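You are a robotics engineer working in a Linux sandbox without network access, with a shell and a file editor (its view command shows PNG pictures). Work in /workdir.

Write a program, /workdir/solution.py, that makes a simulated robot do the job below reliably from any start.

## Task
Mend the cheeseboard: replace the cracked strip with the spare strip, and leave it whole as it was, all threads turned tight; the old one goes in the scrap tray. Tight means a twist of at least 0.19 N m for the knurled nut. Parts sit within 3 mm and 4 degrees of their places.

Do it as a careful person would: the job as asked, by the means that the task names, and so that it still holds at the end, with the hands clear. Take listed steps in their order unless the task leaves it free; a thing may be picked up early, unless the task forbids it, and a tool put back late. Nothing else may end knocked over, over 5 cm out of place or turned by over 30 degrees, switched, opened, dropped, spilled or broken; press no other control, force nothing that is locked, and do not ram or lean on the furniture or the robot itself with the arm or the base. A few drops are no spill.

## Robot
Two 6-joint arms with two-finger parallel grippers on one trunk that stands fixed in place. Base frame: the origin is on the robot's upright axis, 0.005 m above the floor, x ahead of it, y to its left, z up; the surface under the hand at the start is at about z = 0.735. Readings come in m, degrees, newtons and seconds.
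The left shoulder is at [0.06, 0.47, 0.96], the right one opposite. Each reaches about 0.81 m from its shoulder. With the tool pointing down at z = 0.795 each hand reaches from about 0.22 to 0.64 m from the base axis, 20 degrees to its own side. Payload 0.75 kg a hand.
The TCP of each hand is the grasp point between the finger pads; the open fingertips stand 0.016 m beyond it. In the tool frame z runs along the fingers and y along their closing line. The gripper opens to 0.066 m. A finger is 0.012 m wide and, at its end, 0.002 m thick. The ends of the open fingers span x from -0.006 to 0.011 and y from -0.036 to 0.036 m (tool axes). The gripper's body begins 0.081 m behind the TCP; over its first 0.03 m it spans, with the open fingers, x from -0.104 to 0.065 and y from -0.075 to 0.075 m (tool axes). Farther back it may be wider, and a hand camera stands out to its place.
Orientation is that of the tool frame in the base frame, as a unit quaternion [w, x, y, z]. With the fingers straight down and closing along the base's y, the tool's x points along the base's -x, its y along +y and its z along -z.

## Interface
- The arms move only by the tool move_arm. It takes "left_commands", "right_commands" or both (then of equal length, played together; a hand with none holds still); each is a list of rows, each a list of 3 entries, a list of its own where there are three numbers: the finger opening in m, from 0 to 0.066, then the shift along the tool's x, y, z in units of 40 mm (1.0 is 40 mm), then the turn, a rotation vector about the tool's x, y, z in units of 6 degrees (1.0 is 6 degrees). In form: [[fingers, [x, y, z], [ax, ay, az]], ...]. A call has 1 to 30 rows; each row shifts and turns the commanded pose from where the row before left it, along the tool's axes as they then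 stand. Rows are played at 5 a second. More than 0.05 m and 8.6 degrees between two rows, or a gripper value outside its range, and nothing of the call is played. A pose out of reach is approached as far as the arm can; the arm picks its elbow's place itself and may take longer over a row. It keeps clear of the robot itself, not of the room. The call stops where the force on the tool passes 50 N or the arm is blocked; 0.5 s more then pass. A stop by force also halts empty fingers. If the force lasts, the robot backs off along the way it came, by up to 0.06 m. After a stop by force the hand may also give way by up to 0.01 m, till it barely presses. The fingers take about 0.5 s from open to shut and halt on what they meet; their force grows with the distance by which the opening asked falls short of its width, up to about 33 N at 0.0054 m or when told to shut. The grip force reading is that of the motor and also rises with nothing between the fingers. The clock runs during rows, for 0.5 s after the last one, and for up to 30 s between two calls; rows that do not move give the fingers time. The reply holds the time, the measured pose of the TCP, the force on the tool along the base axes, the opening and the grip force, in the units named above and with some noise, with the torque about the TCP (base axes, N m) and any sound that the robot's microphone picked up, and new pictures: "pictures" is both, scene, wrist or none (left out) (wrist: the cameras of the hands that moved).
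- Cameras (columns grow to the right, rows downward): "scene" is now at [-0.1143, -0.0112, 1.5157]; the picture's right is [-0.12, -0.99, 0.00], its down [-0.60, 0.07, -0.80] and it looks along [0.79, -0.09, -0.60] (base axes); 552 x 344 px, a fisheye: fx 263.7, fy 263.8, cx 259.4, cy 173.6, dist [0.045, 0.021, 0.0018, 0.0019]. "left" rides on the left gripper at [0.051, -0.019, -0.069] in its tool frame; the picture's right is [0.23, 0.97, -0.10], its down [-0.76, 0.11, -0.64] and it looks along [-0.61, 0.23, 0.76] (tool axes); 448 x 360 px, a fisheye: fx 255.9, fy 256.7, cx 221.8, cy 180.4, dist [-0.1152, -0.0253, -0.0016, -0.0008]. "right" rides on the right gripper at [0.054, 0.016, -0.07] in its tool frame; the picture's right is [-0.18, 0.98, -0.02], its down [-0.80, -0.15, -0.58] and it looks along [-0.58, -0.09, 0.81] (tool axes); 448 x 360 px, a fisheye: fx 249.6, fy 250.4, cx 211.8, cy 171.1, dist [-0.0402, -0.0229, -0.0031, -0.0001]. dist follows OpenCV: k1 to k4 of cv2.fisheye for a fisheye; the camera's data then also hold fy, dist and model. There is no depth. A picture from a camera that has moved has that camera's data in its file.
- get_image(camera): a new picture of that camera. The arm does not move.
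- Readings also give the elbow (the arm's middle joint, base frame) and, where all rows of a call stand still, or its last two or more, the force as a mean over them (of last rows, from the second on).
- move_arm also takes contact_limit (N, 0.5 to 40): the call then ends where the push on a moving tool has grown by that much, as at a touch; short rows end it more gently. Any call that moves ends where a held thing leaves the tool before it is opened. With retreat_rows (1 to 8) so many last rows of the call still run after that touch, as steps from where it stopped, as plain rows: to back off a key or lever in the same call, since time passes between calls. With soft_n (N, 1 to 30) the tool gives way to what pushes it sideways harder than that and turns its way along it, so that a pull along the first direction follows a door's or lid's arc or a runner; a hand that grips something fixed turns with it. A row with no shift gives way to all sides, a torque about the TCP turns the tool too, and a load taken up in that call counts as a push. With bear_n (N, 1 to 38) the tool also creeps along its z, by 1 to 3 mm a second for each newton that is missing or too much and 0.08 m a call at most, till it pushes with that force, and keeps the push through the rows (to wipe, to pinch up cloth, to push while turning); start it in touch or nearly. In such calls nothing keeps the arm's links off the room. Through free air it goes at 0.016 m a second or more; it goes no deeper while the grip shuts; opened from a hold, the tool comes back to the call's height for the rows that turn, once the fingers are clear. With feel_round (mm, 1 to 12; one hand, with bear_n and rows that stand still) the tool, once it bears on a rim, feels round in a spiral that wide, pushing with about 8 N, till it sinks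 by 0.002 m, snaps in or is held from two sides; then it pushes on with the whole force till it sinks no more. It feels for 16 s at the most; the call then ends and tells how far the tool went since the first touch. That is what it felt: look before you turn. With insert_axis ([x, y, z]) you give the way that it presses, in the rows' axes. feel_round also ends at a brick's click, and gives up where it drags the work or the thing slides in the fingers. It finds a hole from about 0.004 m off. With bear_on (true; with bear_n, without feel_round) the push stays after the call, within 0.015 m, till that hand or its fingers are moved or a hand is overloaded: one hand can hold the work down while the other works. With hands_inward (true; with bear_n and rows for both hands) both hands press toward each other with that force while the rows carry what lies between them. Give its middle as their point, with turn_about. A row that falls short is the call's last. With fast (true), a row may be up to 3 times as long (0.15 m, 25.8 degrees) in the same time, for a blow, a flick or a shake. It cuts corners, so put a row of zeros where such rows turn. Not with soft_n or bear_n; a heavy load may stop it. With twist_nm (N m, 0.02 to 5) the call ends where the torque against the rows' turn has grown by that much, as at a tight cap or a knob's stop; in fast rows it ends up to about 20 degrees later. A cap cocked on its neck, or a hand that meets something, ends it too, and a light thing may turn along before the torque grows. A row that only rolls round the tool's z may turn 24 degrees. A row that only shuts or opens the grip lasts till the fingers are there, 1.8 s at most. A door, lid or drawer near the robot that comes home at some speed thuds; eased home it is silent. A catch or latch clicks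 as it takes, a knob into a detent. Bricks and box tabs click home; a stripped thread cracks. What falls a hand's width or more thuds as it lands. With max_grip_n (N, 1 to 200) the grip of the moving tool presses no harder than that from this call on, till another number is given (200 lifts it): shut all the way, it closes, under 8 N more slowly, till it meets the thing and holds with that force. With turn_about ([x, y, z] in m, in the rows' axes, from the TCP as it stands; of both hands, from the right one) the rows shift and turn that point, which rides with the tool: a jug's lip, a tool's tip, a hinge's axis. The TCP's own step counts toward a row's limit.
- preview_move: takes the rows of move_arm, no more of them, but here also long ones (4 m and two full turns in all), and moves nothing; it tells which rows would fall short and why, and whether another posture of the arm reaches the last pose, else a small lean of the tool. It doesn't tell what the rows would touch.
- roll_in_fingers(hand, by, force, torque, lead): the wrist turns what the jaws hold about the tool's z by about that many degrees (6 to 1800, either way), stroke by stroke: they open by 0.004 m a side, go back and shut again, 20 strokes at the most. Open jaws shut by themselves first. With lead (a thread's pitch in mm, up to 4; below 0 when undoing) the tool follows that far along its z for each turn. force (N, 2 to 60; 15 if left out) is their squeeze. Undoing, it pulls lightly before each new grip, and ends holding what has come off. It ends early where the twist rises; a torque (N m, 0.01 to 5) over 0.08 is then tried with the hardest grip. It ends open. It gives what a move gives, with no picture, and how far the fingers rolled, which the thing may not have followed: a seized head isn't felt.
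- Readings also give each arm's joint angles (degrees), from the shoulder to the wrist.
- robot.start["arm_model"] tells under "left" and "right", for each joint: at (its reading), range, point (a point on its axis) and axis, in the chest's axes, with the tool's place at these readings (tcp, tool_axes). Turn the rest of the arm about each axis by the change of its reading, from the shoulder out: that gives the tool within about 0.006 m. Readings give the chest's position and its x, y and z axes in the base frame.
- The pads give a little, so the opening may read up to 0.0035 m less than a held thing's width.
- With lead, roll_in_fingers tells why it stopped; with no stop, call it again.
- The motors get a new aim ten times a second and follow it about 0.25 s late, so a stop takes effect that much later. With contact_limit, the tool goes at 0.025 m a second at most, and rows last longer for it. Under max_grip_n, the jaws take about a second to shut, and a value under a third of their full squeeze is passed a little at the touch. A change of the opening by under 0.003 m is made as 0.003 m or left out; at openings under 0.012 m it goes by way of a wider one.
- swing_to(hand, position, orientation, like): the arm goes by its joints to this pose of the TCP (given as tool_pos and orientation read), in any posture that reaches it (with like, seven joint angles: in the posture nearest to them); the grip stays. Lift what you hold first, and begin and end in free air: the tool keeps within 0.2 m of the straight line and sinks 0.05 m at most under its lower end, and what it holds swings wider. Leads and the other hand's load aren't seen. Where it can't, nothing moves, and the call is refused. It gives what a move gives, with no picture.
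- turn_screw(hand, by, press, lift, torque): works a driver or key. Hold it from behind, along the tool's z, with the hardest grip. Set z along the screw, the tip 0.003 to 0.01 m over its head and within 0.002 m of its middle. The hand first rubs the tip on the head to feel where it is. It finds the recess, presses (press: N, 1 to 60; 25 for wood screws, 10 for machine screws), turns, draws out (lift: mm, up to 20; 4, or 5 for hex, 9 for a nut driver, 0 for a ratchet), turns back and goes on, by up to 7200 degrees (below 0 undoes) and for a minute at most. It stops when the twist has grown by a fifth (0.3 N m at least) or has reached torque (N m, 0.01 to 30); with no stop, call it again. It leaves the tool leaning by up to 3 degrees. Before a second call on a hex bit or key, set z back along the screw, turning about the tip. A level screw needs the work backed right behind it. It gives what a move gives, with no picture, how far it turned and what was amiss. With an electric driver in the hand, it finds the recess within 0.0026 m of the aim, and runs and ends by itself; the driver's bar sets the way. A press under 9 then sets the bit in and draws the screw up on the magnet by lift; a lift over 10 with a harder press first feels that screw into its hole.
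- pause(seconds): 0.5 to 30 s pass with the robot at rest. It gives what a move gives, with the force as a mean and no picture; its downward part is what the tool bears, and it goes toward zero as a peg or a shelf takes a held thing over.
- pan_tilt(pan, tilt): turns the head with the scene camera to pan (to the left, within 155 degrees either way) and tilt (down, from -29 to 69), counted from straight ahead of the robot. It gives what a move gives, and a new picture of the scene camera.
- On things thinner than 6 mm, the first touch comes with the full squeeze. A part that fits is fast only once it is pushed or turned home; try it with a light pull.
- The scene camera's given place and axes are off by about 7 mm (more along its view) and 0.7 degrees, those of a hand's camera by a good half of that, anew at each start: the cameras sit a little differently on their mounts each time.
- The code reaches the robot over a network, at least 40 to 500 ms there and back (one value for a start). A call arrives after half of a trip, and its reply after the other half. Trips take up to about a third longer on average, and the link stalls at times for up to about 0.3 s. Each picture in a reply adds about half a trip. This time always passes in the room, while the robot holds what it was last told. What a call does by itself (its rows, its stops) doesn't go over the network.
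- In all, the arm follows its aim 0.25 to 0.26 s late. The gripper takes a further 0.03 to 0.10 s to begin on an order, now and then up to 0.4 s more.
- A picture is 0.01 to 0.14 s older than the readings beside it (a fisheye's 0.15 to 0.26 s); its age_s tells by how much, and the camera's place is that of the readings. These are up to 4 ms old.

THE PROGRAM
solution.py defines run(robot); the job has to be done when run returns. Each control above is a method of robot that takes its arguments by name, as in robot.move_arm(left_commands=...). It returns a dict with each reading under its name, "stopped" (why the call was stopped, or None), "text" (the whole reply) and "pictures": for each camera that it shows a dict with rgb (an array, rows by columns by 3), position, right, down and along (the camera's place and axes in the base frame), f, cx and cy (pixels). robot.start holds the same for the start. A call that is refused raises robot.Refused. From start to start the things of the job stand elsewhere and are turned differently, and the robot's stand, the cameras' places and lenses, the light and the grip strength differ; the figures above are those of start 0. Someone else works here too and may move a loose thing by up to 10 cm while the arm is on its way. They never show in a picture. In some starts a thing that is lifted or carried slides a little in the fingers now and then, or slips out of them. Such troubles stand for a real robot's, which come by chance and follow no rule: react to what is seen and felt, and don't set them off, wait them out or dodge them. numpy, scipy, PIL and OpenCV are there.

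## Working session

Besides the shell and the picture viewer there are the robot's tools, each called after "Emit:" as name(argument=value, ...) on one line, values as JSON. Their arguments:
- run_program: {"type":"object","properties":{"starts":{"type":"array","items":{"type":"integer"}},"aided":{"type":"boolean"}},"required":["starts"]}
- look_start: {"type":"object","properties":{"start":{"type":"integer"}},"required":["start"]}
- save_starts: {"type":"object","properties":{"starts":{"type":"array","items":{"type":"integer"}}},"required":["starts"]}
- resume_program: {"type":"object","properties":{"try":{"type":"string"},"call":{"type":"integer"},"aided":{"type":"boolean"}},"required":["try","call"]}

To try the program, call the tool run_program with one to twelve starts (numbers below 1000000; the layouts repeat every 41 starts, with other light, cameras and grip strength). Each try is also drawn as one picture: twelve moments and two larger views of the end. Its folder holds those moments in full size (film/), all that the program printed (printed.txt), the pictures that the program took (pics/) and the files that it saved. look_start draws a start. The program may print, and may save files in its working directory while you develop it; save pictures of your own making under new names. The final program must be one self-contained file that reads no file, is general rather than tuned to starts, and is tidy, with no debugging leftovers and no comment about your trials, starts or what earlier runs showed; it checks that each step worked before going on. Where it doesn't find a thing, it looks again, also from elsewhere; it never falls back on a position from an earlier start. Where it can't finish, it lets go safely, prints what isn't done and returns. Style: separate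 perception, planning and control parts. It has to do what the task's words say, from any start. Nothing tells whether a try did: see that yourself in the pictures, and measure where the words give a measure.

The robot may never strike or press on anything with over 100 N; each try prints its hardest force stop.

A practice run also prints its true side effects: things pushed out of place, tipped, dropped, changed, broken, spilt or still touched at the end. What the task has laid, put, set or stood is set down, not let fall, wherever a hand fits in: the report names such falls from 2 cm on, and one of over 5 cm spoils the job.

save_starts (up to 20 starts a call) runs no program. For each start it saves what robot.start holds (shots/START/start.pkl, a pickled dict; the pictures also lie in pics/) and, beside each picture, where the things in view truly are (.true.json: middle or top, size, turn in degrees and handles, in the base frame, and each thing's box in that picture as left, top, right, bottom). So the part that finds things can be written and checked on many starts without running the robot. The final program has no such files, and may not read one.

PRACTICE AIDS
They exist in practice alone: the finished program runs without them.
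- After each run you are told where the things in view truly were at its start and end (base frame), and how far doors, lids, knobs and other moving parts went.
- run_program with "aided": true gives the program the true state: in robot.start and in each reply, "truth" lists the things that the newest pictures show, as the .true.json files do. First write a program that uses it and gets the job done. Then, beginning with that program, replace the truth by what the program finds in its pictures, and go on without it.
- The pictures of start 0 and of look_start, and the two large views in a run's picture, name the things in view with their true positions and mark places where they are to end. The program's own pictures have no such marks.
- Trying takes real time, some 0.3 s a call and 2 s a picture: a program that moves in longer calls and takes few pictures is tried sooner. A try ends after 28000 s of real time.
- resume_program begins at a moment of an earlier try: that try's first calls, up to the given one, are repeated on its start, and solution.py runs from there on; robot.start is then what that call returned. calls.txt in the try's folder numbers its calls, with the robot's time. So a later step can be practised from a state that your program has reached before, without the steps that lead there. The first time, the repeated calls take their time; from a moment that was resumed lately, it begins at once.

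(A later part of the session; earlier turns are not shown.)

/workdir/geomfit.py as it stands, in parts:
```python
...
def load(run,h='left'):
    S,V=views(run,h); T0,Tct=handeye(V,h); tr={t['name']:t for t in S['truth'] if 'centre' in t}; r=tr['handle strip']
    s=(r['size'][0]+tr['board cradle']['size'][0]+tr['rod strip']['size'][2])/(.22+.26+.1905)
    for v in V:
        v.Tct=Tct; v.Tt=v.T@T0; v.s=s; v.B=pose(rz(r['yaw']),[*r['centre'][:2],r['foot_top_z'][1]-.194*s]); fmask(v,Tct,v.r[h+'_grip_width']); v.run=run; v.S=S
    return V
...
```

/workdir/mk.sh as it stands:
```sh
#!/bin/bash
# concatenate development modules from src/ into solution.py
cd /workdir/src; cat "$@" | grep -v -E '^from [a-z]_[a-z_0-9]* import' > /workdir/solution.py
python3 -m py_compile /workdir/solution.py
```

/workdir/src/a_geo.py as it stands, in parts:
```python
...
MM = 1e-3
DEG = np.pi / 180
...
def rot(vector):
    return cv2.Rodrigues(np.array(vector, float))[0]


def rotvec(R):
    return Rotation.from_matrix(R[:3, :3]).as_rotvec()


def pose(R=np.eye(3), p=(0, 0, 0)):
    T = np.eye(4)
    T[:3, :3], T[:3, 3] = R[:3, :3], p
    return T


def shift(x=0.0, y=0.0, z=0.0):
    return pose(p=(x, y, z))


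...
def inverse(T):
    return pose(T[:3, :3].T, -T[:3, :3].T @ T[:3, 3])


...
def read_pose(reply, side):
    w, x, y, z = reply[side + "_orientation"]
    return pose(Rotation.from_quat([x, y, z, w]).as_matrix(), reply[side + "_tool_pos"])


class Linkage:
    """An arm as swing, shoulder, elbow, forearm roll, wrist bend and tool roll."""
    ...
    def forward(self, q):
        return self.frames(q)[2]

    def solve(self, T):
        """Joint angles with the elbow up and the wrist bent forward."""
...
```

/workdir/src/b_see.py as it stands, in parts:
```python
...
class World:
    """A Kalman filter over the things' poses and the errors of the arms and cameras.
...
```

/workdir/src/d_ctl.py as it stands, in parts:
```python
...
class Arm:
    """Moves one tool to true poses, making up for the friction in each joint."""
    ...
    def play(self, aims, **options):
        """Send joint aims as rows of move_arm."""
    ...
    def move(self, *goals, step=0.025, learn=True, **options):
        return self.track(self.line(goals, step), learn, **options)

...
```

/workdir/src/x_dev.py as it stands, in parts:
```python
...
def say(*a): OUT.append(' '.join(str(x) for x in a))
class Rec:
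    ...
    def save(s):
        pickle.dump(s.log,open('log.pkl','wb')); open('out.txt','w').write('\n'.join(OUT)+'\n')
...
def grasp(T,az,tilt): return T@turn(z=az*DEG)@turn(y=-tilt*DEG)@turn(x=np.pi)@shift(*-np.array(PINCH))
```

```bash
cd /workdir && cat > jt.py <<'EOF'
import sys; sys.path.insert(0,'src')
from x_dev import *
def jac(links,q):
    T=links.forward(q); J=np.zeros((6,6))
    for j in range(6):
        U=links.forward(q+1e-6*np.eye(6)[j]); J[:3,j]=(U[:3,3]-T[:3,3])/1e-6; J[3:,j]=rotvec(U@inverse(T))/1e-6
    return J
if __name__=='__main__':
    log=pickle.load(open(sys.argv[1]+'/log.pkl','rb'))
    links=Linkage(log[0][2],'left'); C=read_pose(log[0][2],'left')
    for i,(n,k,r) in enumerate(log):
        if 'left_commands' not in k: continue
        for row in k['left_commands']: C=C@pose(rot(np.array(row[2])*6*DEG),np.array(row[1])*.04)
        q=links.solve(read_pose(r,'left')); a=links.solve(C)
        tau=jac(links,q).T@np.r_[r['left_wrist_force'],r['left_ft_torque']]
        print(i,'lag',(a-q)/DEG,'tau',-tau, r['left_joint angles'])
EOF
python3 jt.py runs/009_start1; python3 - <<'EOF'
import pickle
log=pickle.load(open('/workdir/runs/009_start1/log.pkl','rb'))
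print(log[85][2]['text']); print(log[85][2].keys())
EOF
```

```text
2 lag [ 0.    0.57 -0.41  0.11 -0.24 -0.29] tau [ 0.43 -1.07 -2.74 -0.02 -1.85 -0.  ] [36.7, 18.1, 0.0, 69.5, 8.2, 86.3, 126.8]
3 lag [ 0.11  0.32  0.06  0.08 -0.28 -0.07] tau [ 0.4  -0.86 -2.76 -0.06 -1.74  0.01] [33.8, 18.4, 0.0, 69.0, 8.2, 86.3, 126.9]
4 lag [ 0.07  0.29  0.08  0.09 -0.28 -0.14] tau [ 0.44 -0.79 -2.63  0.02 -1.69 -0.  ] [33.7, 18.4, 0.0, 69.0, 8.2, 86.3, 126.9]
5 lag [ 0.1   0.29  0.08  0.09 -0.28 -0.14] tau [ 0.41 -1.6  -2.97 -0.06 -1.54  0.01] [33.7, 18.4, 0.0, 69.0, 8.2, 86.3, 126.9]
6 lag [ 0.13  0.29  0.08  0.09 -0.28 -0.14] tau [ 0.28 -1.18 -2.87 -0.1  -1.66  0.02] [33.7, 18.4, 0.0, 69.0, 8.2, 86.3, 126.9]
7 lag [ 0.06  0.16  0.22  0.09 -0.29 -0.07] tau [-0.01 -0.89 -2.71 -0.24 -1.68  0.01] [33.6, 18.6, 0.0, 68.8, 8.2, 86.3, 126.9]
8 lag [ 0.09  0.16  0.22  0.09 -0.29 -0.07] tau [ 0.53 -0.86 -2.64  0.02 -1.61 -0.01] [33.6, 18.6, 0.0, 68.8, 8.2, 86.3, 126.9]
9 lag [ 0.12  0.16  0.22  0.09 -0.29 -0.07] tau [ 1.   -1.19 -3.01  0.18 -1.78  0.01] [33.6, 18.6, 0.0, 68.8, 8.2, 86.3, 126.9]
10 lag [ 0.18  0.19  0.17 -0.16 -0.21  0.27] tau [ 0.12 -0.4  -1.08  0.02 -0.8   0.03] [33.6, 18.6, 0.0, 68.8, 8.0, 86.3, 127.1]
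11 lag [ 0.2   0.14  0.24 -0.16 -0.23  0.27] tau [ 0.29  0.65  0.31  0.2  -0.23  0.01] [33.6, 18.6, 0.0, 68.8, 8.0, 86.2, 127.1]
12 lag [ 0.23  0.13  0.27 -0.16 -0.24  0.27] tau [-0.36  0.27 -0.13 -0.11 -0.38  0.01] [33.6, 18.6, 0.0, 68.8, 8.0, 86.2, 127.1]
13 lag [ 0.26  0.13  0.27 -0.16 -0.24  0.27] tau [ 0.23  0.55  0.22  0.11 -0.24 -0.02] [33.6, 18.6, 0.0, 68.8, 8.0, 86.2, 127.1]
14 lag [ 0.18  0.12  0.24 -0.15 -0.22  0.15] tau [ 0.13  0.2   0.03  0.06 -0.22 -0.04] [33.5, 18.6, 0.0, 68.8, 8.0, 86.2, 127.1]
15 lag [ 0.21  0.12  0.24 -0.15 -0.22  0.15] tau [-0.22  0.82  0.67 -0.02 -0.04  0.03] [33.5, 18.6, 0.0, 68.8, 8.0, 86.2, 127.1]
16 lag [ 0.15  0.1   0.28 -0.14 -0.24  0.15] tau [ 0.23  0.46  0.12  0.16 -0.25 -0.  ] [33.4, 18.6, 0.0, 68.8, 8.0, 86.2, 127.1]
17 lag [ 0.17  0.11  0.26 -0.13 -0.23  0.14] tau [-0.17  0.6   0.42  0.01 -0.09 -0.02] [33.4, 18.6, 0.0, 68.8, 8.0, 86.2, 127.1]
18 lag [ 0.2   0.11  0.26 -0.13 -0.23  0.14] tau [ 0.3   0.45  0.32  0.21 -0.1   0.02] [33.4, 18.6, 0.0, 68.8, 8.0, 86.2, 127.1]
19 lag [ 0.15  0.02  0.44 -0.16 -0.45  0.16] tau [ 0.19  0.45  0.15  0.12 -0.24  0.02] [33.3, 18.6, 0.0, 68.8, 8.0, 86.2, 127.1]
20 lag [ 0.18  0.02  0.44 -0.16 -0.45  0.16] tau [0.37 0.45 0.47 0.24 0.03 0.03] [33.3, 18.6, 0.0, 68.8, 8.0, 86.2, 127.1]
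21 lag [ 0.21  0.02  0.44 -0.16 -0.45  0.16] tau [ 0.42  0.59  0.42  0.26 -0.09  0.01] [33.3, 18.6, 0.0, 68.8, 8.0, 86.2, 127.1]
22 lag [ 0.15  0.03  0.41 -0.24 -0.3   0.06] tau [ 0.45  0.42  0.3   0.23 -0.06  0.  ] [33.2, 18.6, 0.0, 68.8, 8.0, 86.2, 127.0]
23 lag [ 0.18  0.03  0.41 -0.24 -0.3   0.06] tau [ 0.08  0.39  0.28  0.09 -0.11  0.01] [33.2, 18.6, 0.0, 68.8, 8.0, 86.2, 127.0]
24 lag [ 0.21  0.03  0.41 -0.24 -0.3   0.06] tau [ 0.52  0.34  0.14  0.22 -0.2   0.  ] [33.2, 18.6, 0.0, 68.8, 8.0, 86.2, 127.0]
25 lag [-0.13  0.18  0.22  0.14 -0.25  0.01] tau [ 0.25  0.66  0.37  0.07 -0.18 -0.03] [32.9, 18.6, 0.0, 68.8, 8.3, 86.2, 126.9]
26 lag [-0.1   0.57  0.13  0.19  0.12  0.05] tau [ 0.29  0.81  0.52  0.21 -0.08  0.02] [32.9, 21.1, 0.0, 69.1, 8.3, 85.8, 126.9]
27 lag [-0.1   0.6   0.11  0.2   0.14  0.05] tau [ 0.14  0.76  0.55  0.12 -0.02 -0.02] [32.9, 21.1, 0.0, 69.1, 8.3, 85.8, 126.9]
28 lag [-0.08  0.54  0.11  0.17  0.12  0.06] tau [0.12 1.43 1.16 0.17 0.07 0.  ] [32.9, 21.1, 0.0, 69.1, 8.3, 85.8, 126.9]
29 lag [-0.08  0.57  0.11  0.17  0.12  0.06] tau [-0.04  1.09  0.77  0.04 -0.07  0.01] [32.9, 21.2, 0.0, 69.1, 8.3, 85.8, 126.9]
30 lag [-0.08  0.6   0.11  0.17  0.12  0.06] tau [-0.18  1.2   0.73  0.02 -0.17  0.01] [32.9, 21.2, 0.0, 69.1, 8.3, 85.8, 126.9]
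31 lag [-0.08  0.63  0.11  0.17  0.12  0.06] tau [-0.27  1.    0.85 -0.01  0.04  0.04] [32.9, 21.2, 0.0, 69.1, 8.3, 85.8, 126.9]
32 lag [-0.08  0.66  0.11  0.17  0.12  0.06] tau [-0.04  1.05  0.82  0.08 -0.02  0.01] [32.9, 21.2, 0.0, 69.1, 8.3, 85.8, 126.9]
33 lag [-0.08  0.64  0.17  0.17  0.11  0.06] tau [0.36 1.26 1.06 0.3  0.11 0.04] [32.9, 21.2, 0.0, 69.1, 8.3, 85.8, 126.9]
34 lag [-0.08  0.67  0.17  0.17  0.11  0.06] tau [-0.15  0.92  0.81  0.02  0.03 -0.  ] [32.9, 21.2, 0.0, 69.1, 8.3, 85.8, 126.9]
35 lag [-0.11  0.31  0.08  0.19 -0.01  0.01] tau [-0.09 -0.53 -2.07 -0.16 -1.34 -0.01] [32.9, 21.6, 0.0, 69.1, 8.3, 86.0, 126.9]
36 lag [-0.11  0.34  0.08  0.19 -0.01  0.01] tau [ 0.5  -0.54 -1.87  0.1  -1.17  0.01] [32.9, 21.6, 0.0, 69.1, 8.3, 86.0, 126.9]
37 lag [-0.11  0.37  0.08  0.19 -0.01  0.01] tau [ 0.3  -0.29 -1.71 -0.03 -1.16 -0.  ] [32.9, 21.6, 0.0, 69.1, 8.3, 86.0, 126.9]
38 lag [-0.12  0.38  0.03  0.19  0.05 -0.  ] tau [-0.5  -0.06 -1.52 -0.32 -1.14  0.04] [32.9, 21.7, 0.0, 69.1, 8.3, 86.0, 126.9]
39 lag [-0.12  0.41  0.03  0.19  0.05 -0.  ] tau [ 0.22 -0.25 -1.92 -0.03 -1.39 -0.01] [32.9, 21.7, 0.0, 69.1, 8.3, 86.0, 126.9]
40 lag [-0.12  0.44  0.03  0.19  0.05 -0.  ] tau [ 0.25 -0.61 -1.82 -0.01 -1.12  0.  ] [32.9, 21.7, 0.0, 69.1, 8.3, 86.0, 126.9]
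41 lag [-0.12  0.47  0.03  0.19  0.05 -0.  ] tau [-0.06 -0.45 -1.5  -0.1  -0.98 -0.02] [32.9, 21.7, 0.0, 69.1, 8.3, 86.0, 126.9]
42 lag [-0.12  0.5   0.03  0.19  0.05 -0.  ] tau [-0.01  0.14 -1.18 -0.06 -1.05  0.02] [32.9, 21.7, 0.0, 69.1, 8.3, 86.0, 126.9]
43 lag [-0.12  0.53  0.03  0.19  0.05 -0.  ] tau [-0.02  0.25 -0.75 -0.02 -0.86  0.01] [32.9, 21.7, 0.0, 69.1, 8.3, 86.0, 126.9]
44 lag [-0.12  0.56  0.03  0.19  0.05 -0.  ] tau [ 0.09  0.27 -0.62 -0.02 -0.74 -0.01] [32.9, 21.7, 0.0, 69.1, 8.3, 86.0, 126.9]
45 lag [-0.12  0.59  0.03  0.19  0.05 -0.  ] tau [ 0.04  0.6  -0.61 -0.01 -0.91 -0.01] [32.9, 21.7, 0.0, 69.1, 8.3, 86.0, 126.9]
46 lag [-0.12  0.62  0.03  0.19  0.05 -0.  ] tau [ 0.12  0.46 -0.32  0.04 -0.59 -0.01] [32.9, 21.7, 0.0, 69.1, 8.3, 86.0, 126.9]
47 lag [-0.12  0.65  0.03  0.19  0.05 -0.  ] tau [ 0.34  0.26 -0.58  0.13 -0.69  0.  ] [32.9, 21.7, 0.0, 69.1, 8.3, 86.0, 126.9]
48 lag [-0.11  0.65  0.08  0.19  0.04  0.  ] tau [-0.22  0.92  0.42 -0.04 -0.27  0.01] [32.9, 21.7, 0.0, 69.1, 8.3, 85.9, 126.9]
49 lag [-0.1   0.46  0.4   0.05  0.02 -0.02] tau [0.11 0.98 1.17 0.18 0.32 0.03] [32.9, 21.8, 0.0, 71.8, 8.1, 85.9, 127.0]
50 lag [-0.08  0.47  0.42  0.05  0.03 -0.01] tau [ 0.25  1.32  1.24  0.17  0.24 -0.03] [32.9, 21.8, 0.0, 71.8, 8.1, 85.9, 127.0]
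51 lag [-0.08  0.47  0.45  0.05  0.03 -0.01] tau [-0.42  1.16  1.15 -0.07  0.25 -0.  ] [32.9, 21.8, 0.0, 71.8, 8.1, 85.9, 127.0]
52 lag [-0.03  0.54  0.1  -0.11  0.14  0.03] tau [ 0.18  1.24  1.17  0.2   0.17 -0.02] [32.9, 21.8, 0.0, 72.1, 8.1, 85.8, 127.0]
53 lag [-0.09  0.56  0.08  0.03  0.25 -0.05] tau [ 0.01  0.93  1.15  0.17  0.32 -0.  ] [32.9, 21.8, 0.0, 72.1, 8.1, 85.8, 127.0]
54 lag [-0.08  0.55  0.13  0.03  0.24 -0.04] tau [-0.36  1.21  1.3   0.02  0.26 -0.04] [32.9, 21.8, 0.0, 72.1, 8.1, 85.8, 127.0]
55 lag [-0.08  0.55  0.16  0.03  0.24 -0.04] tau [ 0.38  0.87  1.08  0.28  0.27 -0.04] [32.9, 21.8, 0.0, 72.1, 8.1, 85.8, 127.0]
56 lag [-0.08  0.55  0.19  0.03  0.24 -0.04] tau [-0.25  1.23  1.3   0.07  0.23  0.03] [32.9, 21.8, 0.0, 72.1, 8.1, 85.8, 127.0]
57 lag [-0.07  0.45 -0.14 -0.04  0.37  0.01] tau [-0.05  0.83  0.91  0.12  0.19  0.03] [32.9, 21.8, 0.0, 72.6, 8.1, 85.5, 127.0]
58 lag [-0.07  0.45 -0.11 -0.04  0.37  0.01] tau [-0.   -0.08 -0.71 -0.07 -0.47 -0.01] [32.9, 21.8, 0.0, 72.6, 8.1, 85.5, 127.0]
59 lag [-0.07  0.45 -0.08 -0.04  0.37  0.01] tau [-0.33 -0.08 -0.56 -0.17 -0.33  0.01] [32.9, 21.8, 0.0, 72.6, 8.1, 85.5, 127.0]
60 lag [-0.07  0.45 -0.05 -0.04  0.37  0.01] tau [ 0.21  0.07 -0.49 -0.02 -0.35  0.  ] [32.9, 21.8, 0.0, 72.6, 8.1, 85.5, 127.0]
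61 lag [-0.07  0.5  -0.15 -0.03  0.45  0.01] tau [-0.46  0.92  1.12 -0.13  0.35 -0.02] [32.9, 21.8, 0.0, 72.7, 8.1, 85.5, 127.0]
62 lag [-0.07  0.5  -0.12 -0.03  0.45  0.01] tau [-0.11  0.88  1.51  0.07  0.66 -0.05] [32.9, 21.8, 0.0, 72.7, 8.1, 85.5, 127.0]
63 lag [-0.07  0.5  -0.09 -0.03  0.45  0.01] tau [0.11 0.68 1.29 0.15 0.58 0.01] [32.9, 21.8, 0.0, 72.7, 8.1, 85.5, 127.0]
64 lag [-0.07  0.5  -0.06 -0.03  0.45  0.01] tau [-0.09  0.82  1.07  0.01  0.35 -0.02] [32.9, 21.8, 0.0, 72.7, 8.1, 85.5, 127.0]
65 lag [-0.04  0.49 -0.12 -0.05  0.44  0.02] tau [-0.05  1.17  1.59  0.06  0.54 -0.03] [32.9, 21.8, 0.0, 72.8, 8.1, 85.5, 127.0]
66 lag [-0.08  0.43 -0.06  0.04  0.32 -0.01] tau [-0.03  0.38 -0.03 -0.01 -0.21  0.02] [32.9, 21.8, 0.0, 72.9, 8.1, 85.5, 127.0]
67 lag [-0.08  0.43 -0.03  0.04  0.32 -0.01] tau [ 0.29  0.27  0.22  0.12  0.07 -0.02] [32.9, 21.8, 0.0, 72.9, 8.1, 85.5, 127.0]
68 lag [-0.09  0.46 -0.18  0.02  0.36 -0.04] tau [-0.22  1.35  1.6   0.04  0.48  0.  ] [32.9, 21.8, 0.0, 73.0, 8.1, 85.5, 127.0]
69 lag [-0.09  0.46 -0.15  0.02  0.36 -0.04] tau [-0.05  0.24 -0.19 -0.09 -0.21 -0.  ] [32.9, 21.8, 0.0, 73.0, 8.1, 85.5, 127.0]
70 lag [-0.09  0.46 -0.12  0.02  0.36 -0.04] tau [ 0.07  0.52  0.22 -0.01 -0.16 -0.01] [32.9, 21.8, 0.0, 73.0, 8.1, 85.5, 127.0]
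71 lag [-0.09  0.46 -0.09  0.02  0.36 -0.04] tau [0.26 0.31 0.31 0.1  0.06 0.02] [32.9, 21.8, 0.0, 73.0, 8.1, 85.5, 127.0]
72 lag [-0.09  0.46 -0.09  0.02  0.36 -0.04] tau [-0.12  0.65  0.43 -0.04  0.01 -0.01] [32.9, 21.8, 0.0, 73.0, 8.1, 85.5, 127.0]
73 lag [-0.09  0.46 -0.09  0.02  0.36 -0.04] tau [ 0.32  0.48  0.31  0.17 -0.02 -0.01] [32.9, 21.8, 0.0, 73.0, 8.1, 85.5, 127.0]
74 lag [-0.09  0.46 -0.09  0.02  0.36 -0.04] tau [ 0.17  0.4   0.48  0.07  0.15 -0.04] [32.9, 21.8, 0.0, 73.0, 8.1, 85.5, 127.0]
75 lag [-0.09  0.46 -0.09  0.02  0.36 -0.04] tau [-0.23  0.72  0.52 -0.08  0.04 -0.02] [32.9, 21.8, 0.0, 73.0, 8.1, 85.5, 127.0]
76 lag [-0.09  0.46 -0.09  0.02  0.36 -0.04] tau [-0.16  0.34  0.13 -0.08 -0.13  0.02] [32.9, 21.8, 0.0, 73.0, 8.1, 85.5, 127.0]
77 lag [-0.09  0.46 -0.09  0.02  0.36 -0.04] tau [ 0.11  0.24  0.32  0.03  0.09 -0.01] [32.9, 21.8, 0.0, 73.0, 8.1, 85.5, 127.0]
78 lag [-0.09  0.46 -0.09  0.02  0.36 -0.04] tau [ 0.23  0.48  0.33  0.08 -0.01 -0.05] [32.9, 21.8, 0.0, 73.0, 8.1, 85.5, 127.0]
79 lag [-0.09  0.46 -0.09  0.02  0.36 -0.04] tau [-0.27  0.72  0.47 -0.09 -0.01 -0.03] [32.9, 21.8, 0.0, 73.0, 8.1, 85.5, 127.0]
80 lag [-0.09  0.46 -0.09  0.02  0.36 -0.04] tau [-0.13  0.63  0.24 -0.06 -0.16 -0.  ] [32.9, 21.8, 0.0, 73.0, 8.1, 85.5, 127.0]
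81 lag [-0.09  0.46 -0.09  0.02  0.36 -0.04] tau [0.14 0.6  0.62 0.08 0.15 0.01] [32.9, 21.8, 0.0, 73.0, 8.1, 85.5, 127.0]
82 lag [-0.09  0.46 -0.09  0.02  0.36 -0.04] tau [-0.16  0.64  0.24 -0.1  -0.16 -0.01] [32.9, 21.8, 0.0, 73.0, 8.1, 85.5, 127.0]
83 lag [-0.09  0.46 -0.09  0.02  0.36 -0.04] tau [ 0.4   0.52  0.4   0.18  0.03 -0.01] [32.9, 21.8, 0.0, 73.0, 8.1, 85.5, 127.0]
84 lag [-0.09  0.46 -0.09  0.02  0.36 -0.04] tau [-0.48  0.45  0.34 -0.2   0.01  0.01] [32.9, 21.8, 0.0, 73.0, 8.1, 85.5, 127.0]
85 lag [-0.09  0.46 -0.09  0.02  0.36 -0.04] tau [-0.19  0.52  0.35 -0.04 -0.01 -0.01] [32.9, 21.8, 0.0, 73.0, 8.1, 85.5, 127.0]
86 lag [-0.09  0.46 -0.09  0.02  0.36 -0.04] tau [ 0.08  0.45  0.18  0.05 -0.08  0.02] [32.9, 21.8, 0.0, 73.0, 8.1, 85.5, 127.0]
87 lag [-0.09  0.46 -0.09  0.02  0.36 -0.04] tau [ 0.48  0.31  0.28  0.21  0.02 -0.04] [32.9, 21.8, 0.0, 73.0, 8.1, 85.5, 127.0]
88 lag [ 0.21  0.71  0.04 -0.13  0.5  -0.03] tau [ 0.33  1.05  0.7   0.28  0.16 -0.01] [33.2, 21.6, 0.0, 72.7, 8.0, 85.5, 126.9]
89 lag [ 0.1   0.88 -0.21 -0.05  0.33  0.02] tau [ 0.56  1.16  1.07  0.29  0.1  -0.01] [33.1, 21.5, 0.0, 73.0, 8.1, 85.6, 126.9]
90 lag [ 0.1   0.67  0.2  -0.02  0.34 -0.13] tau [-0.06  1.04  0.87  0.03  0.19 -0.03] [33.1, 21.7, 0.0, 72.6, 8.1, 85.6, 126.9]
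91 lag [ 0.15  0.52  0.35  0.06  0.1  -0.07] tau [-0.32  0.82  0.69 -0.1   0.11 -0.02] [33.1, 21.7, 0.0, 72.6, 8.2, 85.7, 126.9]
92 lag [ 0.17  0.84 -0.17 -0.01  0.55 -0.09] tau [ 0.18  1.3   0.55  0.16 -0.2  -0.01] [33.1, 21.5, 0.0, 72.9, 8.1, 85.5, 126.8]
93 lag [ 0.23  0.91 -0.29 -0.15  0.5  -0.19] tau [-0.45  0.85  0.99 -0.08  0.23  0.02] [33.2, 21.5, 0.0, 73.0, 8.0, 85.6, 126.7]
94 lag [ 0.07  0.53  0.15 -0.03  0.41 -0.18] tau [ 0.52  0.6   0.19  0.17 -0.12 -0.02] [33.1, 21.8, 0.0, 72.7, 8.1, 85.5, 126.8]
95 lag [ 0.14  0.57  0.21 -0.03  0.32 -0.1 ] tau [ 0.04  1.    0.47  0.01 -0.18 -0.04] [33.1, 21.7, 0.0, 72.7, 8.1, 85.6, 126.8]
96 lag [ 0.2   0.89 -0.37 -0.14  0.61 -0.06] tau [ 0.34  0.27 -0.39  0.16 -0.4   0.02] [33.2, 21.5, 0.0, 73.0, 8.0, 85.5, 126.8]
97 lag [ 0.04  0.64  0.27  0.01  0.41 -0.2 ] tau [-0.02  0.93  0.69  0.04  0.15 -0.01] [33.0, 21.6, 0.0, 72.6, 8.1, 85.5, 126.7]
98 lag [ 0.05  0.56  0.15 -0.03  0.38 -0.19] tau [ 0.32  0.06 -0.59  0.1  -0.35  0.01] [33.0, 21.8, 0.0, 72.6, 8.1, 85.6, 126.7]
99 lag [-0.    0.36  0.28 -0.1   0.11 -0.23] tau [-0.    1.14  1.26  0.11  0.28  0.04] [33.0, 21.9, 0.0, 72.7, 8.1, 85.7, 126.7]
100 lag [-0.05  0.47 -0.01  0.02  0.25 -0.38] tau [ 0.    1.51  1.61  0.14  0.38 -0.  ] [33.0, 21.9, 0.0, 72.9, 8.1, 85.7, 126.6]
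101 lag [-0.05  0.47 -0.01  0.02  0.25 -0.38] tau [ 0.02  0.11 -0.25 -0.03 -0.26 -0.02] [33.0, 21.9, 0.0, 72.8, 8.1, 85.7, 126.7]
102 lag [-0.05  0.47 -0.01  0.02  0.25 -0.38] tau [ 0.46  0.27  0.06  0.18 -0.11  0.01] [33.0, 21.9, 0.0, 72.8, 8.1, 85.7, 126.7]
103 lag [-0.05  0.47 -0.01  0.02  0.25 -0.38] tau [-0.17  0.59  0.17 -0.07 -0.16  0.01] [33.0, 21.9, 0.0, 72.8, 8.1, 85.7, 126.7]
104 lag [-0.05  0.47 -0.01  0.02  0.25 -0.38] tau [-0.09  0.32 -0.12 -0.03 -0.24 -0.02] [33.0, 21.9, 0.0, 72.8, 8.1, 85.7, 126.7]
105 lag [-0.05  0.47 -0.01  0.02  0.25 -0.38] tau [ 0.06  0.5   0.14  0.03 -0.14  0.02] [33.0, 21.9, 0.0, 72.8, 8.1, 85.7, 126.7]
clock: 83.3
left_tool_pos: [0.435, 0.1939, 0.9936]
left_orientation: [0.07, 0.734, -0.676, 0.009]
left_wrist_force: [0.3, 0.3, 1.2]
left_mean force: [0.03, 0.27, 1.17]
left_ft_torque: [0.01, 0.03, -0.01]
left_grip_width: 0.066
left_grip_force: 0.2
left_joint angles: [32.9, 21.8, 0.0, 73.0, 8.1, 85.5, 127.0]
left_elbow: [0.2, 0.3789, 1.216]
right_tool_pos: [0.2862, -0.2966, 1.061]
right_orientation: [0.001, 0.001, 1.0, 0.0]
right_wrist_force: [4.1, 4.7, 3.2]
right_mean force: [4.83, 4.44, 2.52]
right_ft_torque: [-0.04, 0.06, 0.01]
right_grip_width: 0.066
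right_grip_force: 0.0
right_joint angles: [37.5, -14.1, 0.0, 105.0, 0.0, 89.0, 37.5]
right_elbow: [0.048, -0.4792, 1.265]
left joints allow a turn about the tool's z of: [300.0, -40.0]
chest position: [0.0, -0.0001, 0.9599]
chest axes: [[1.0, 0.0, 0.0], [0.0, 1.0, 0.0], [0.0, 0.0, 1.0]]
head pan, tilt: [3.0, 32.8]
dict_keys(['stopped', 'text', 'clock', 'left_tool_pos', 'left_orientation', 'left_wrist_force', 'left_mean force', 'left_ft_torque', 'left_grip_width', 'left_grip_force', 'left_joint angles', 'left_elbow', 'right_tool_pos', 'right_orientation', 'right_wrist_force', 'right_mean force', 'right_ft_torque', 'right_grip_width', 'right_grip_force', 'right_joint angles', 'right_elbow', "left joints allow a turn about the tool's z of", 'chest position', 'chest axes', 'head pan, tilt', 'truth', 'pictures'])
```

```bash
cd /workdir && cat > src/x_e4.py <<'EOF'
from x_dev import *
def run(robot):
    R=Rec(robot)
    try: main(R)
    except Exception: say(traceback.format_exc())
    finally: R.save()
def main(R):
    W=World(R.start); L=Arm(R,W,'left'); Rt=Arm(R,W,'right')
    Rt.move(shift(0,-.25,0)@Rt.pose)
    data={}
    g=grasp(shift(.42,.16,1.08),-90,10)
    L.move(g); home=L.aim.copy()
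    def rec(k): data.setdefault(k,[]).append((L.aim.copy(),L.q.copy(),L.links.forward(L.aim)[:3,3],np.array(L.reply['left_tool_pos']),np.array(L.reply['left_elbow']),np.array(L.reply['left_joint angles'])))
    e=np.eye(6)[5]
    L.play([L.aim+e*DEG*k for k in (1,2,3)]); rec('roll')
    for k in range(30): L.play([L.aim+e*.05*DEG]); rec('roll')
    for k in range(4): L.play([L.aim+e*.024*DEG*(i+1) for i in range(30)]); rec('roll30')
    e=np.array([1,1,1,1,-1,1])
    for st,n in((.2,16),(.5,12),(1,8)):
        L.play([home]); L.play([L.aim+e*DEG*k for k in (1,2,3)])
        for k in range(n): L.play([L.aim+e*st*DEG]); rec(st)
    pickle.dump(data,open('data.pkl','wb'))
EOF
./mk.sh a_geo.py b_see.py d_ctl.py x_dev.py x_e4.py
```

```text
(no output)
```

Emit:
run_program(starts=[1], aided=true)

```text
start 1: the program ran to its end; ended at 98 s after 79 calls; force stops 0; side effects: none; picture: runs/010_start1/film.png
truly, at the start (base frame, m): rod strip middle [0.4, 0.103, 0.836], turned -83.0 degrees; padauk board strip middle [0.4, 0.103, 0.78], turned -83.0 degrees; maple board strip middle [0.4, 0.103, 0.799], turned -83.0 degrees; spare strip middle [0.421, 0.403, 0.759], turned -83.0 degrees; maple board strip middle [0.4, 0.103, 0.862], turned -83.0 degrees; handle strip middle [0.4, 0.103, 0.895], turned -83.0 degrees; knurled nut middle [0.392, 0.174, 0.923], turned -83.0 degrees; knurled nut middle [0.409, 0.032, 0.923], turned -83.0 degrees; cracked strip middle [0.4, 0.103, 0.831], turned -83.0 degrees; scrap tray top [0.498, -0.176, 0.736], turned -93.0 degrees; board cradle middle [0.4, 0.103, 0.748], turned -83.0 degrees; repair parts board middle [0.336, 0.393, 0.739], turned -83.0 degrees; scrap tray middle [0.498, -0.176, 0.751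], turned -93.0 degrees; leaflet middle [0.684, 0.176, 0.864], turned -89.0 degrees
truly, at the end (base frame, m): rod strip middle [0.4, 0.103, 0.836], turned -83.0 degrees; padauk board strip middle [0.4, 0.103, 0.78], turned -83.0 degrees; maple board strip middle [0.4, 0.103, 0.799], turned -83.0 degrees; spare strip middle [0.421, 0.403, 0.759], turned -83.0 degrees; maple board strip middle [0.4, 0.103, 0.862], turned -83.0 degrees; handle strip middle [0.4, 0.103, 0.895], turned -83.0 degrees; knurled nut middle [0.392, 0.174, 0.923], turned -83.0 degrees; knurled nut middle [0.409, 0.032, 0.923], turned -83.0 degrees; cracked strip middle [0.4, 0.103, 0.831], turned -83.0 degrees; scrap tray top [0.498, -0.176, 0.736], turned -93.0 degrees; leaflet middle [0.684, 0.176, 0.864], turned -89.0 degrees; board cradle middle [0.4, 0.103, 0.748], turned -83.0 degrees; repair parts board middle [0.336, 0.393, 0.739], turned -83.0 degrees; scrap tray middle [0.498, -0.176, 0.751], turned -93.0 degrees
```

```bash
cd /workdir && cat runs/010_start1/out.txt; python3 - <<'EOF'
import pickle,numpy as np
np.set_printoptions(precision=2,suppress=True,linewidth=200)
d=pickle.load(open('runs/010_start1/data.pkl','rb'))
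for k,v in d.items():
    print(k)
    a0,q0,c0,p0,e0,j0=v[0]
    for a,q,c,p,e,j in v:
        print('  ',round((a-a0)[5]*57.3,2),(a-q)*57.3,(c-p)*1e3, (j-j0)[[0,1,3,4,5,6]])
EOF
```

```text
roll
   0.0 [ 0.02  0.44 -0.22  0.02  0.11  0.4 ] [ 1.06 -0.49 -2.5 ] [0. 0. 0. 0. 0. 0.]
   0.05 [ 0.02  0.19  0.12  0.   -0.21  0.16] [ 0.86 -0.39 -2.1 ] [ 0.   0.2 -0.2  0.   0.2 -0.4]
   0.1 [ 0.02  0.19  0.12  0.   -0.21  0.21] [ 0.86 -0.39 -2.1 ] [ 0.   0.2 -0.2  0.   0.2 -0.4]
   0.15 [ 0.02  0.19  0.12  0.   -0.21  0.26] [ 0.86 -0.39 -2.1 ] [ 0.   0.2 -0.2  0.   0.2 -0.4]
   0.2 [ 0.02  0.19  0.12  0.   -0.21  0.31] [ 0.86 -0.39 -2.1 ] [ 0.   0.2 -0.2  0.   0.2 -0.4]
   0.25 [ 0.02  0.19  0.12  0.   -0.21  0.36] [ 0.86 -0.39 -2.1 ] [ 0.   0.2 -0.2  0.   0.2 -0.4]
   0.3 [ 0.02  0.22  0.06  0.   -0.2   0.4 ] [ 0.96 -0.49 -2.1 ] [ 0.   0.2 -0.2  0.   0.2 -0.4]
   0.35 [ 0.02  0.22  0.06  0.   -0.2   0.45] [ 0.96 -0.49 -2.1 ] [ 0.   0.2 -0.2  0.   0.2 -0.4]
   0.4 [-0.01  0.19  0.1   0.05 -0.12  0.07] [ 0.56 -0.29 -2.1 ] [ 0.   0.1 -0.2  0.   0.1 -0.8]
   0.45 [ 0.03  0.19  0.12 -0.07 -0.11  0.14] [ 0.46 -0.29 -2.1 ] [ 0.   0.1 -0.2  0.   0.  -0.9]
   0.5 [ 0.03  0.19  0.12 -0.07 -0.11  0.19] [ 0.46 -0.29 -2.1 ] [ 0.   0.1 -0.2  0.   0.  -0.9]
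   0.55 [ 0.03  0.19  0.12 -0.07 -0.11  0.24] [ 0.46 -0.29 -2.1 ] [ 0.   0.1 -0.2  0.   0.  -0.9]
   0.6 [ 0.03  0.19  0.12 -0.07 -0.11  0.29] [ 0.46 -0.29 -2.1 ] [ 0.   0.1 -0.2  0.   0.  -0.9]
   0.65 [ 0.04  0.15  0.14 -0.05  0.02  0.33] [ 0.06  0.11 -2.  ] [ 0.   0.1 -0.1  0.  -0.2 -0.9]
   0.7 [ 0.03  0.14  0.14 -0.05  0.03  0.38] [-0.04  0.11 -1.9 ] [ 0.   0.1 -0.1  0.  -0.2 -0.9]
   0.75 [ 0.01  0.22  0.01 -0.03  0.05  0.08] [ 0.26 -0.19 -1.9 ] [ 0.   0.1 -0.1  0.  -0.1 -1.2]
   0.8 [ 0.02  0.21  0.07 -0.05 -0.1   0.15] [ 0.56 -0.39 -2.  ] [ 0.   0.2 -0.2  0.   0.1 -1.2]
   0.85 [ 0.02  0.21  0.07 -0.05 -0.1   0.2 ] [ 0.56 -0.39 -2.  ] [ 0.   0.2 -0.2  0.   0.1 -1.2]
   0.9 [ 0.02  0.21  0.07 -0.05 -0.1   0.25] [ 0.56 -0.39 -2.  ] [ 0.   0.2 -0.2  0.   0.1 -1.2]
   0.95 [ 0.02  0.21  0.07 -0.05 -0.1   0.3 ] [ 0.56 -0.39 -2.  ] [ 0.   0.2 -0.2  0.   0.1 -1.2]
   1.0 [ 0.02  0.21  0.07 -0.05 -0.1   0.35] [ 0.56 -0.39 -2.  ] [ 0.   0.2 -0.2  0.   0.1 -1.2]
   1.05 [ 0.02  0.21  0.07 -0.05 -0.1   0.4 ] [ 0.56 -0.39 -2.  ] [ 0.   0.2 -0.2  0.   0.1 -1.2]
   1.1 [ 0.02  0.21  0.07 -0.05 -0.1   0.45] [ 0.56 -0.39 -2.  ] [ 0.   0.2 -0.2  0.   0.1 -1.2]
   1.15 [ 0.02  0.21  0.07 -0.05 -0.1   0.5 ] [ 0.56 -0.39 -2.  ] [ 0.   0.2 -0.2  0.   0.1 -1.2]
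   1.2 [ 0.02  0.21  0.07 -0.05 -0.1   0.55] [ 0.56 -0.39 -2.  ] [ 0.   0.2 -0.2  0.   0.1 -1.2]
   1.25 [ 0.02  0.21  0.07 -0.05 -0.1   0.6 ] [ 0.56 -0.39 -2.  ] [ 0.   0.2 -0.2  0.   0.1 -1.2]
   1.3 [ 0.02  0.21  0.07 -0.05 -0.1   0.65] [ 0.56 -0.39 -2.  ] [ 0.   0.2 -0.2  0.   0.1 -1.2]
   1.35 [ 0.05  0.15  0.3  -0.05 -0.42  0.36] [ 1.06 -0.49 -2.7 ] [ 0.   0.2 -0.4  0.   0.4 -1.5]
   1.4 [ 0.04  0.17  0.28 -0.05 -0.41  0.4 ] [ 1.06 -0.59 -2.7 ] [ 0.   0.2 -0.4  0.   0.4 -1.5]
   1.45 [-0.04  0.13  0.31  0.05 -0.1  -0.13] [-0.14 -0.09 -2.7 ] [-0.1  0.2 -0.3  0.   0.1 -2. ]
   1.5 [-0.03  0.12  0.27  0.05 -0.06 -0.07] [-0.14  0.01 -2.5 ] [-0.1  0.2 -0.3  0.   0.  -2. ]
roll30
   0.0 [-0.03  0.12  0.39  0.04 -0.31  0.43] [ 0.26 -0.39 -3.  ] [0. 0. 0. 0. 0. 0.]
   0.72 [-0.    0.08  0.4   0.19 -0.34  0.47] [ 0.76  0.21 -2.8 ] [ 0.   0.   0.   0.2  0.  -0.6]
   1.44 [ 0.02  0.09  0.39 -0.02 -0.33  0.69] [ 0.46 -0.19 -2.7 ] [ 0.   0.   0.   0.   0.  -1.2]
   2.16 [-0.07  0.11  0.35  0.17 -0.29  0.61] [ 0.36 -0.29 -2.8 ] [ 0.   0.   0.   0.2  0.  -1.9]
0.2
   0.0 [-0.17  0.45  0.19  0.45 -0.22  0.47] [ 0.76 -0.38 -4.89] [0. 0. 0. 0. 0. 0.]
   0.2 [-0.14  0.35  0.44  0.48 -0.5   0.47] [ 1.06 -0.16 -5.37] [-0.2  0.3  0.  -0.2  0.  -0.2]
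   0.4 [-0.16  0.4   0.45  0.58 -0.35  0.41] [ 0.74  0.28 -5.85] [-0.4  0.4  0.1 -0.3 -0.2 -0.4]
   0.6 [-0.07  0.26  0.62  0.47 -0.6   0.47] [ 1.09  0.54 -5.53] [-0.5  0.8  0.2 -0.6 -0.3 -0.5]
   0.8 [-0.13  0.53  0.31  0.59 -0.25  0.35] [ 1.02  0.42 -6.21] [-0.8  0.8  0.6 -0.6 -0.7 -0.9]
   1.0 [-0.04  0.48  0.4   0.38 -0.38  0.48] [ 1.13  0.41 -6.29] [-0.9  0.9  0.9 -1.  -0.9 -1.1]
   1.2 [ 0.03  0.51  0.38  0.34 -0.27  0.35] [ 1.12  1.03 -6.36] [-1.   1.1  1.1 -1.2 -1.2 -1.3]
   1.4 [-0.08  0.72  0.02  0.55  0.06  0.2 ] [ 1.18  0.76 -6.34] [-1.3  1.2  1.5 -1.3 -1.6 -1.6]
   1.6 [-0.01  0.44  0.32  0.41 -0.28  0.41] [ 1.13  0.9  -5.52] [-1.4  1.6  1.5 -1.7 -1.6 -1.8]
   1.8 [-0.03  0.52  0.31  0.34 -0.34  0.35] [ 1.14  0.37 -6.09] [-1.7  1.7  1.8 -1.8 -1.8 -2. ]
   2.0 [ 0.04  0.36  0.44  0.38 -0.33  0.31] [ 0.94  1.35 -5.47] [-1.8  2.   1.8 -2.  -1.9 -2.2]
   2.2 [-0.06  0.47  0.4   0.45 -0.29  0.28] [ 0.72  0.85 -6.14] [-2.1  2.2  2.  -2.2 -2.1 -2.4]
   2.4 [-0.14  0.67  0.15  0.65 -0.06  0.17] [ 0.87  0.76 -6.61] [-2.4  2.2  2.4 -2.2 -2.5 -2.8]
   2.6 [-0.11  0.75 -0.17  0.67  0.07  0.34] [ 1.59  0.69 -5.58] [-2.5  2.3  3.  -2.4 -3.  -2.8]
   2.8 [ 0.05  0.5   0.15  0.43 -0.17  0.39] [ 1.4   1.34 -5.05] [-2.6  2.7  3.  -2.7 -3.  -2.9]
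   3.0 [-0.01  0.56  0.33  0.49 -0.31  0.33] [ 1.18  1.2  -6.51] [-2.9  2.8  3.  -2.9 -3.  -3.2]
0.5
   0.0 [ 0.05  0.7   0.02  0.4  -0.06  0.28] [ 2.    0.81 -6.06] [0. 0. 0. 0. 0. 0.]
   0.5 [ 0.09  0.68  0.17  0.26 -0.08  0.3 ] [ 1.52  1.02 -6.71] [-0.5  0.5  0.3 -0.6 -0.5 -0.6]
   1.0 [ 0.08  0.48  0.57  0.39 -0.53  0.72] [ 1.7   1.34 -7.05] [-1.   1.2  0.4 -1.  -0.6 -0.7]
   1.5 [-0.01  0.63  0.21  0.36 -0.23  0.54] [ 1.34  0.57 -6.49] [-1.6  1.7  1.1 -1.6 -1.3 -1.4]
   2.0 [ 0.12  0.72  0.11  0.21 -0.07  0.6 ] [ 1.44  1.2  -6.72] [-2.   2.1  1.7 -2.1 -1.9 -1.8]
   2.5 [-0.01  0.5   0.24  0.43 -0.26  0.42] [ 1.2   0.94 -5.55] [-2.6  2.7  2.2 -2.5 -2.2 -2.5]
   3.0 [ 0.01  0.62  0.36  0.35 -0.47  0.41] [ 1.41  0.67 -7.16] [-3.   3.1  2.6 -3.1 -2.7 -3. ]
   3.5 [-0.07  0.86 -0.08  0.71  0.12  0.29] [ 1.27  1.4  -6.96] [-3.6  3.4  3.5 -3.3 -3.6 -3.6]
   4.0 [-0.05  0.4   0.15  0.69 -0.22  0.38] [ 1.28  1.52 -4.25] [-4.1  4.4  3.7 -3.7 -3.8 -4. ]
   4.5 [-0.07  0.65  0.28  0.62 -0.43  0.28] [ 1.34  1.02 -7.02] [-4.6  4.6  4.1 -4.3 -4.1 -4.6]
   5.0 [-0.02  0.77  0.05  0.51 -0.26  0.43] [ 1.55  1.01 -6.87] [-5.1  4.9  4.9 -4.9 -4.9 -4.9]
   5.5 [-0.01  0.72  0.08  0.42 -0.04  0.56] [ 0.61  1.27 -6.5 ] [-5.6  5.5  5.3 -5.5 -5.5 -5.3]
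1
   0.0 [ 0.01  0.69  0.2   0.26 -0.1   0.71] [ 1.12  0.42 -6.91] [0. 0. 0. 0. 0. 0.]
   1.0 [-0.04  0.49  0.65  0.48 -0.56  0.53] [ 1.04  0.87 -7.69] [-1.1  1.2  0.6 -0.7 -0.6 -1.2]
   2.0 [-0.17  0.65  0.27  0.62 -0.15  0.27] [ 0.5   0.54 -7.05] [-2.2  2.   2.  -1.7 -2.1 -2.4]
   3.0 [-0.18  0.49  0.57  0.76 -0.41  0.19] [ 0.27  1.1  -7.16] [-3.2  3.1  2.8 -2.5 -2.9 -3.5]
   4.0 [-0.1   0.52  0.45  0.76 -0.39  0.25] [ 0.74  1.62 -6.82] [-4.1  4.1  3.8 -3.5 -3.8 -4.4]
   5.0 [-0.02  0.37  0.55  0.66 -0.59  0.53] [ 0.91  1.87 -6.  ] [-5.1  5.2  4.9 -4.6 -4.8 -5.2]
   6.0 [-0.12  0.43  0.55  0.86 -0.49  0.42] [ 0.37  2.02 -6.4 ] [-6.2  6.1  5.9 -5.4 -5.8 -6.3]
   7.0 [-0.11  0.6   0.07  0.72 -0.14  0.1 ] [ 0.71  1.44 -5.31] [-7.2  7.   7.2 -6.5 -7.  -7.6]
```

```bash
cd /workdir && cat > src/x_e4.py <<'EOF'
from x_dev import *
def run(robot):
    R=Rec(robot)
    try: main(R)
    except Exception: say(traceback.format_exc())
    finally: R.save()
def main(R):
    W=World(R.start); L=Arm(R,W,'left'); Rt=Arm(R,W,'right')
    Rt.move(shift(0,-.25,0)@Rt.pose)
    data={}
    g=grasp(shift(.42,.16,1.08),-90,10)
    L.move(g); home=L.aim.copy()
    def rec(k): data.setdefault(k,[]).append((L.aim.copy(),L.q.copy(),L.links.forward(L.aim)[:3,3],np.array(L.reply['left_tool_pos']),np.array(L.reply['left_elbow']),np.array(L.reply['left_joint angles'])))
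    def sh(*ds):
        C=L.links.forward(L.aim); L.play([L.links.solve(shift(*np.array(d)*MM)@C) for d in ds])
    for k in range(8):
        sh((0,0,35),(0,0,35),(0,0,20),(0,0,10),(0,0,5),(0,0,2),(0,0,.6),(0,0,0)); rec('rep')
    for k in range(25): sh((0,0,-.3)); rec('z.3')
    for k in range(10): sh((0,0,-1),(0,0,-2)); rec('z2')
    for k in range(20): sh((.18,.24,0)); rec('tan')
    for k in range(20): sh((-.18,-.24,0)); rec('tan')
    for k in range(20): sh((.24,-.18,0)); rec('rad')
    for k in range(24): sh((-.24,.18,0)); rec('rad')
    pickle.dump(data,open('data.pkl','wb'))
EOF
./mk.sh a_geo.py b_see.py d_ctl.py x_dev.py x_e4.py
```

```text
(no output)
```

Emit:
run_program(starts=[1], aided=true)

```text
start 1: the program ran to its end; ended at 128 s after 129 calls; force stops 0; side effects: none; picture: runs/011_start1/film.png
truly, at the start (base frame, m): rod strip middle [0.4, 0.103, 0.836], turned -83.0 degrees; padauk board strip middle [0.4, 0.103, 0.78], turned -83.0 degrees; maple board strip middle [0.4, 0.103, 0.799], turned -83.0 degrees; spare strip middle [0.421, 0.403, 0.759], turned -83.0 degrees; maple board strip middle [0.4, 0.103, 0.862], turned -83.0 degrees; handle strip middle [0.4, 0.103, 0.895], turned -83.0 degrees; knurled nut middle [0.392, 0.174, 0.923], turned -83.0 degrees; knurled nut middle [0.409, 0.032, 0.923], turned -83.0 degrees; cracked strip middle [0.4, 0.103, 0.831], turned -83.0 degrees; scrap tray top [0.498, -0.176, 0.736], turned -93.0 degrees; board cradle middle [0.4, 0.103, 0.748], turned -83.0 degrees; repair parts board middle [0.336, 0.393, 0.739], turned -83.0 degrees; scrap tray middle [0.498, -0.176, 0.751], turned -93.0 degrees; leaflet middle [0.684, 0.176, 0.864], turned -89.0 degrees
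truly, at the end (base frame, m): rod strip middle [0.4, 0.103, 0.836], turned -83.0 degrees; padauk board strip middle [0.4, 0.103, 0.78], turned -83.0 degrees; maple board strip middle [0.4, 0.103, 0.799], turned -83.0 degrees; spare strip middle [0.421, 0.403, 0.759], turned -83.0 degrees; maple board strip middle [0.4, 0.103, 0.862], turned -83.0 degrees; handle strip middle [0.4, 0.103, 0.895], turned -83.0 degrees; knurled nut middle [0.392, 0.174, 0.923], turned -83.0 degrees; knurled nut middle [0.409, 0.032, 0.923], turned -83.0 degrees; cracked strip middle [0.4, 0.103, 0.831], turned -83.0 degrees; scrap tray top [0.498, -0.176, 0.736], turned -93.0 degrees; board cradle middle [0.4, 0.103, 0.748], turned -83.0 degrees; leaflet middle [0.684, 0.176, 0.864], turned -89.0 degrees; repair parts board middle [0.336, 0.393, 0.739], turned -83.0 degrees; scrap tray middle [0.498, -0.176, 0.751], turned -93.0 degrees
```

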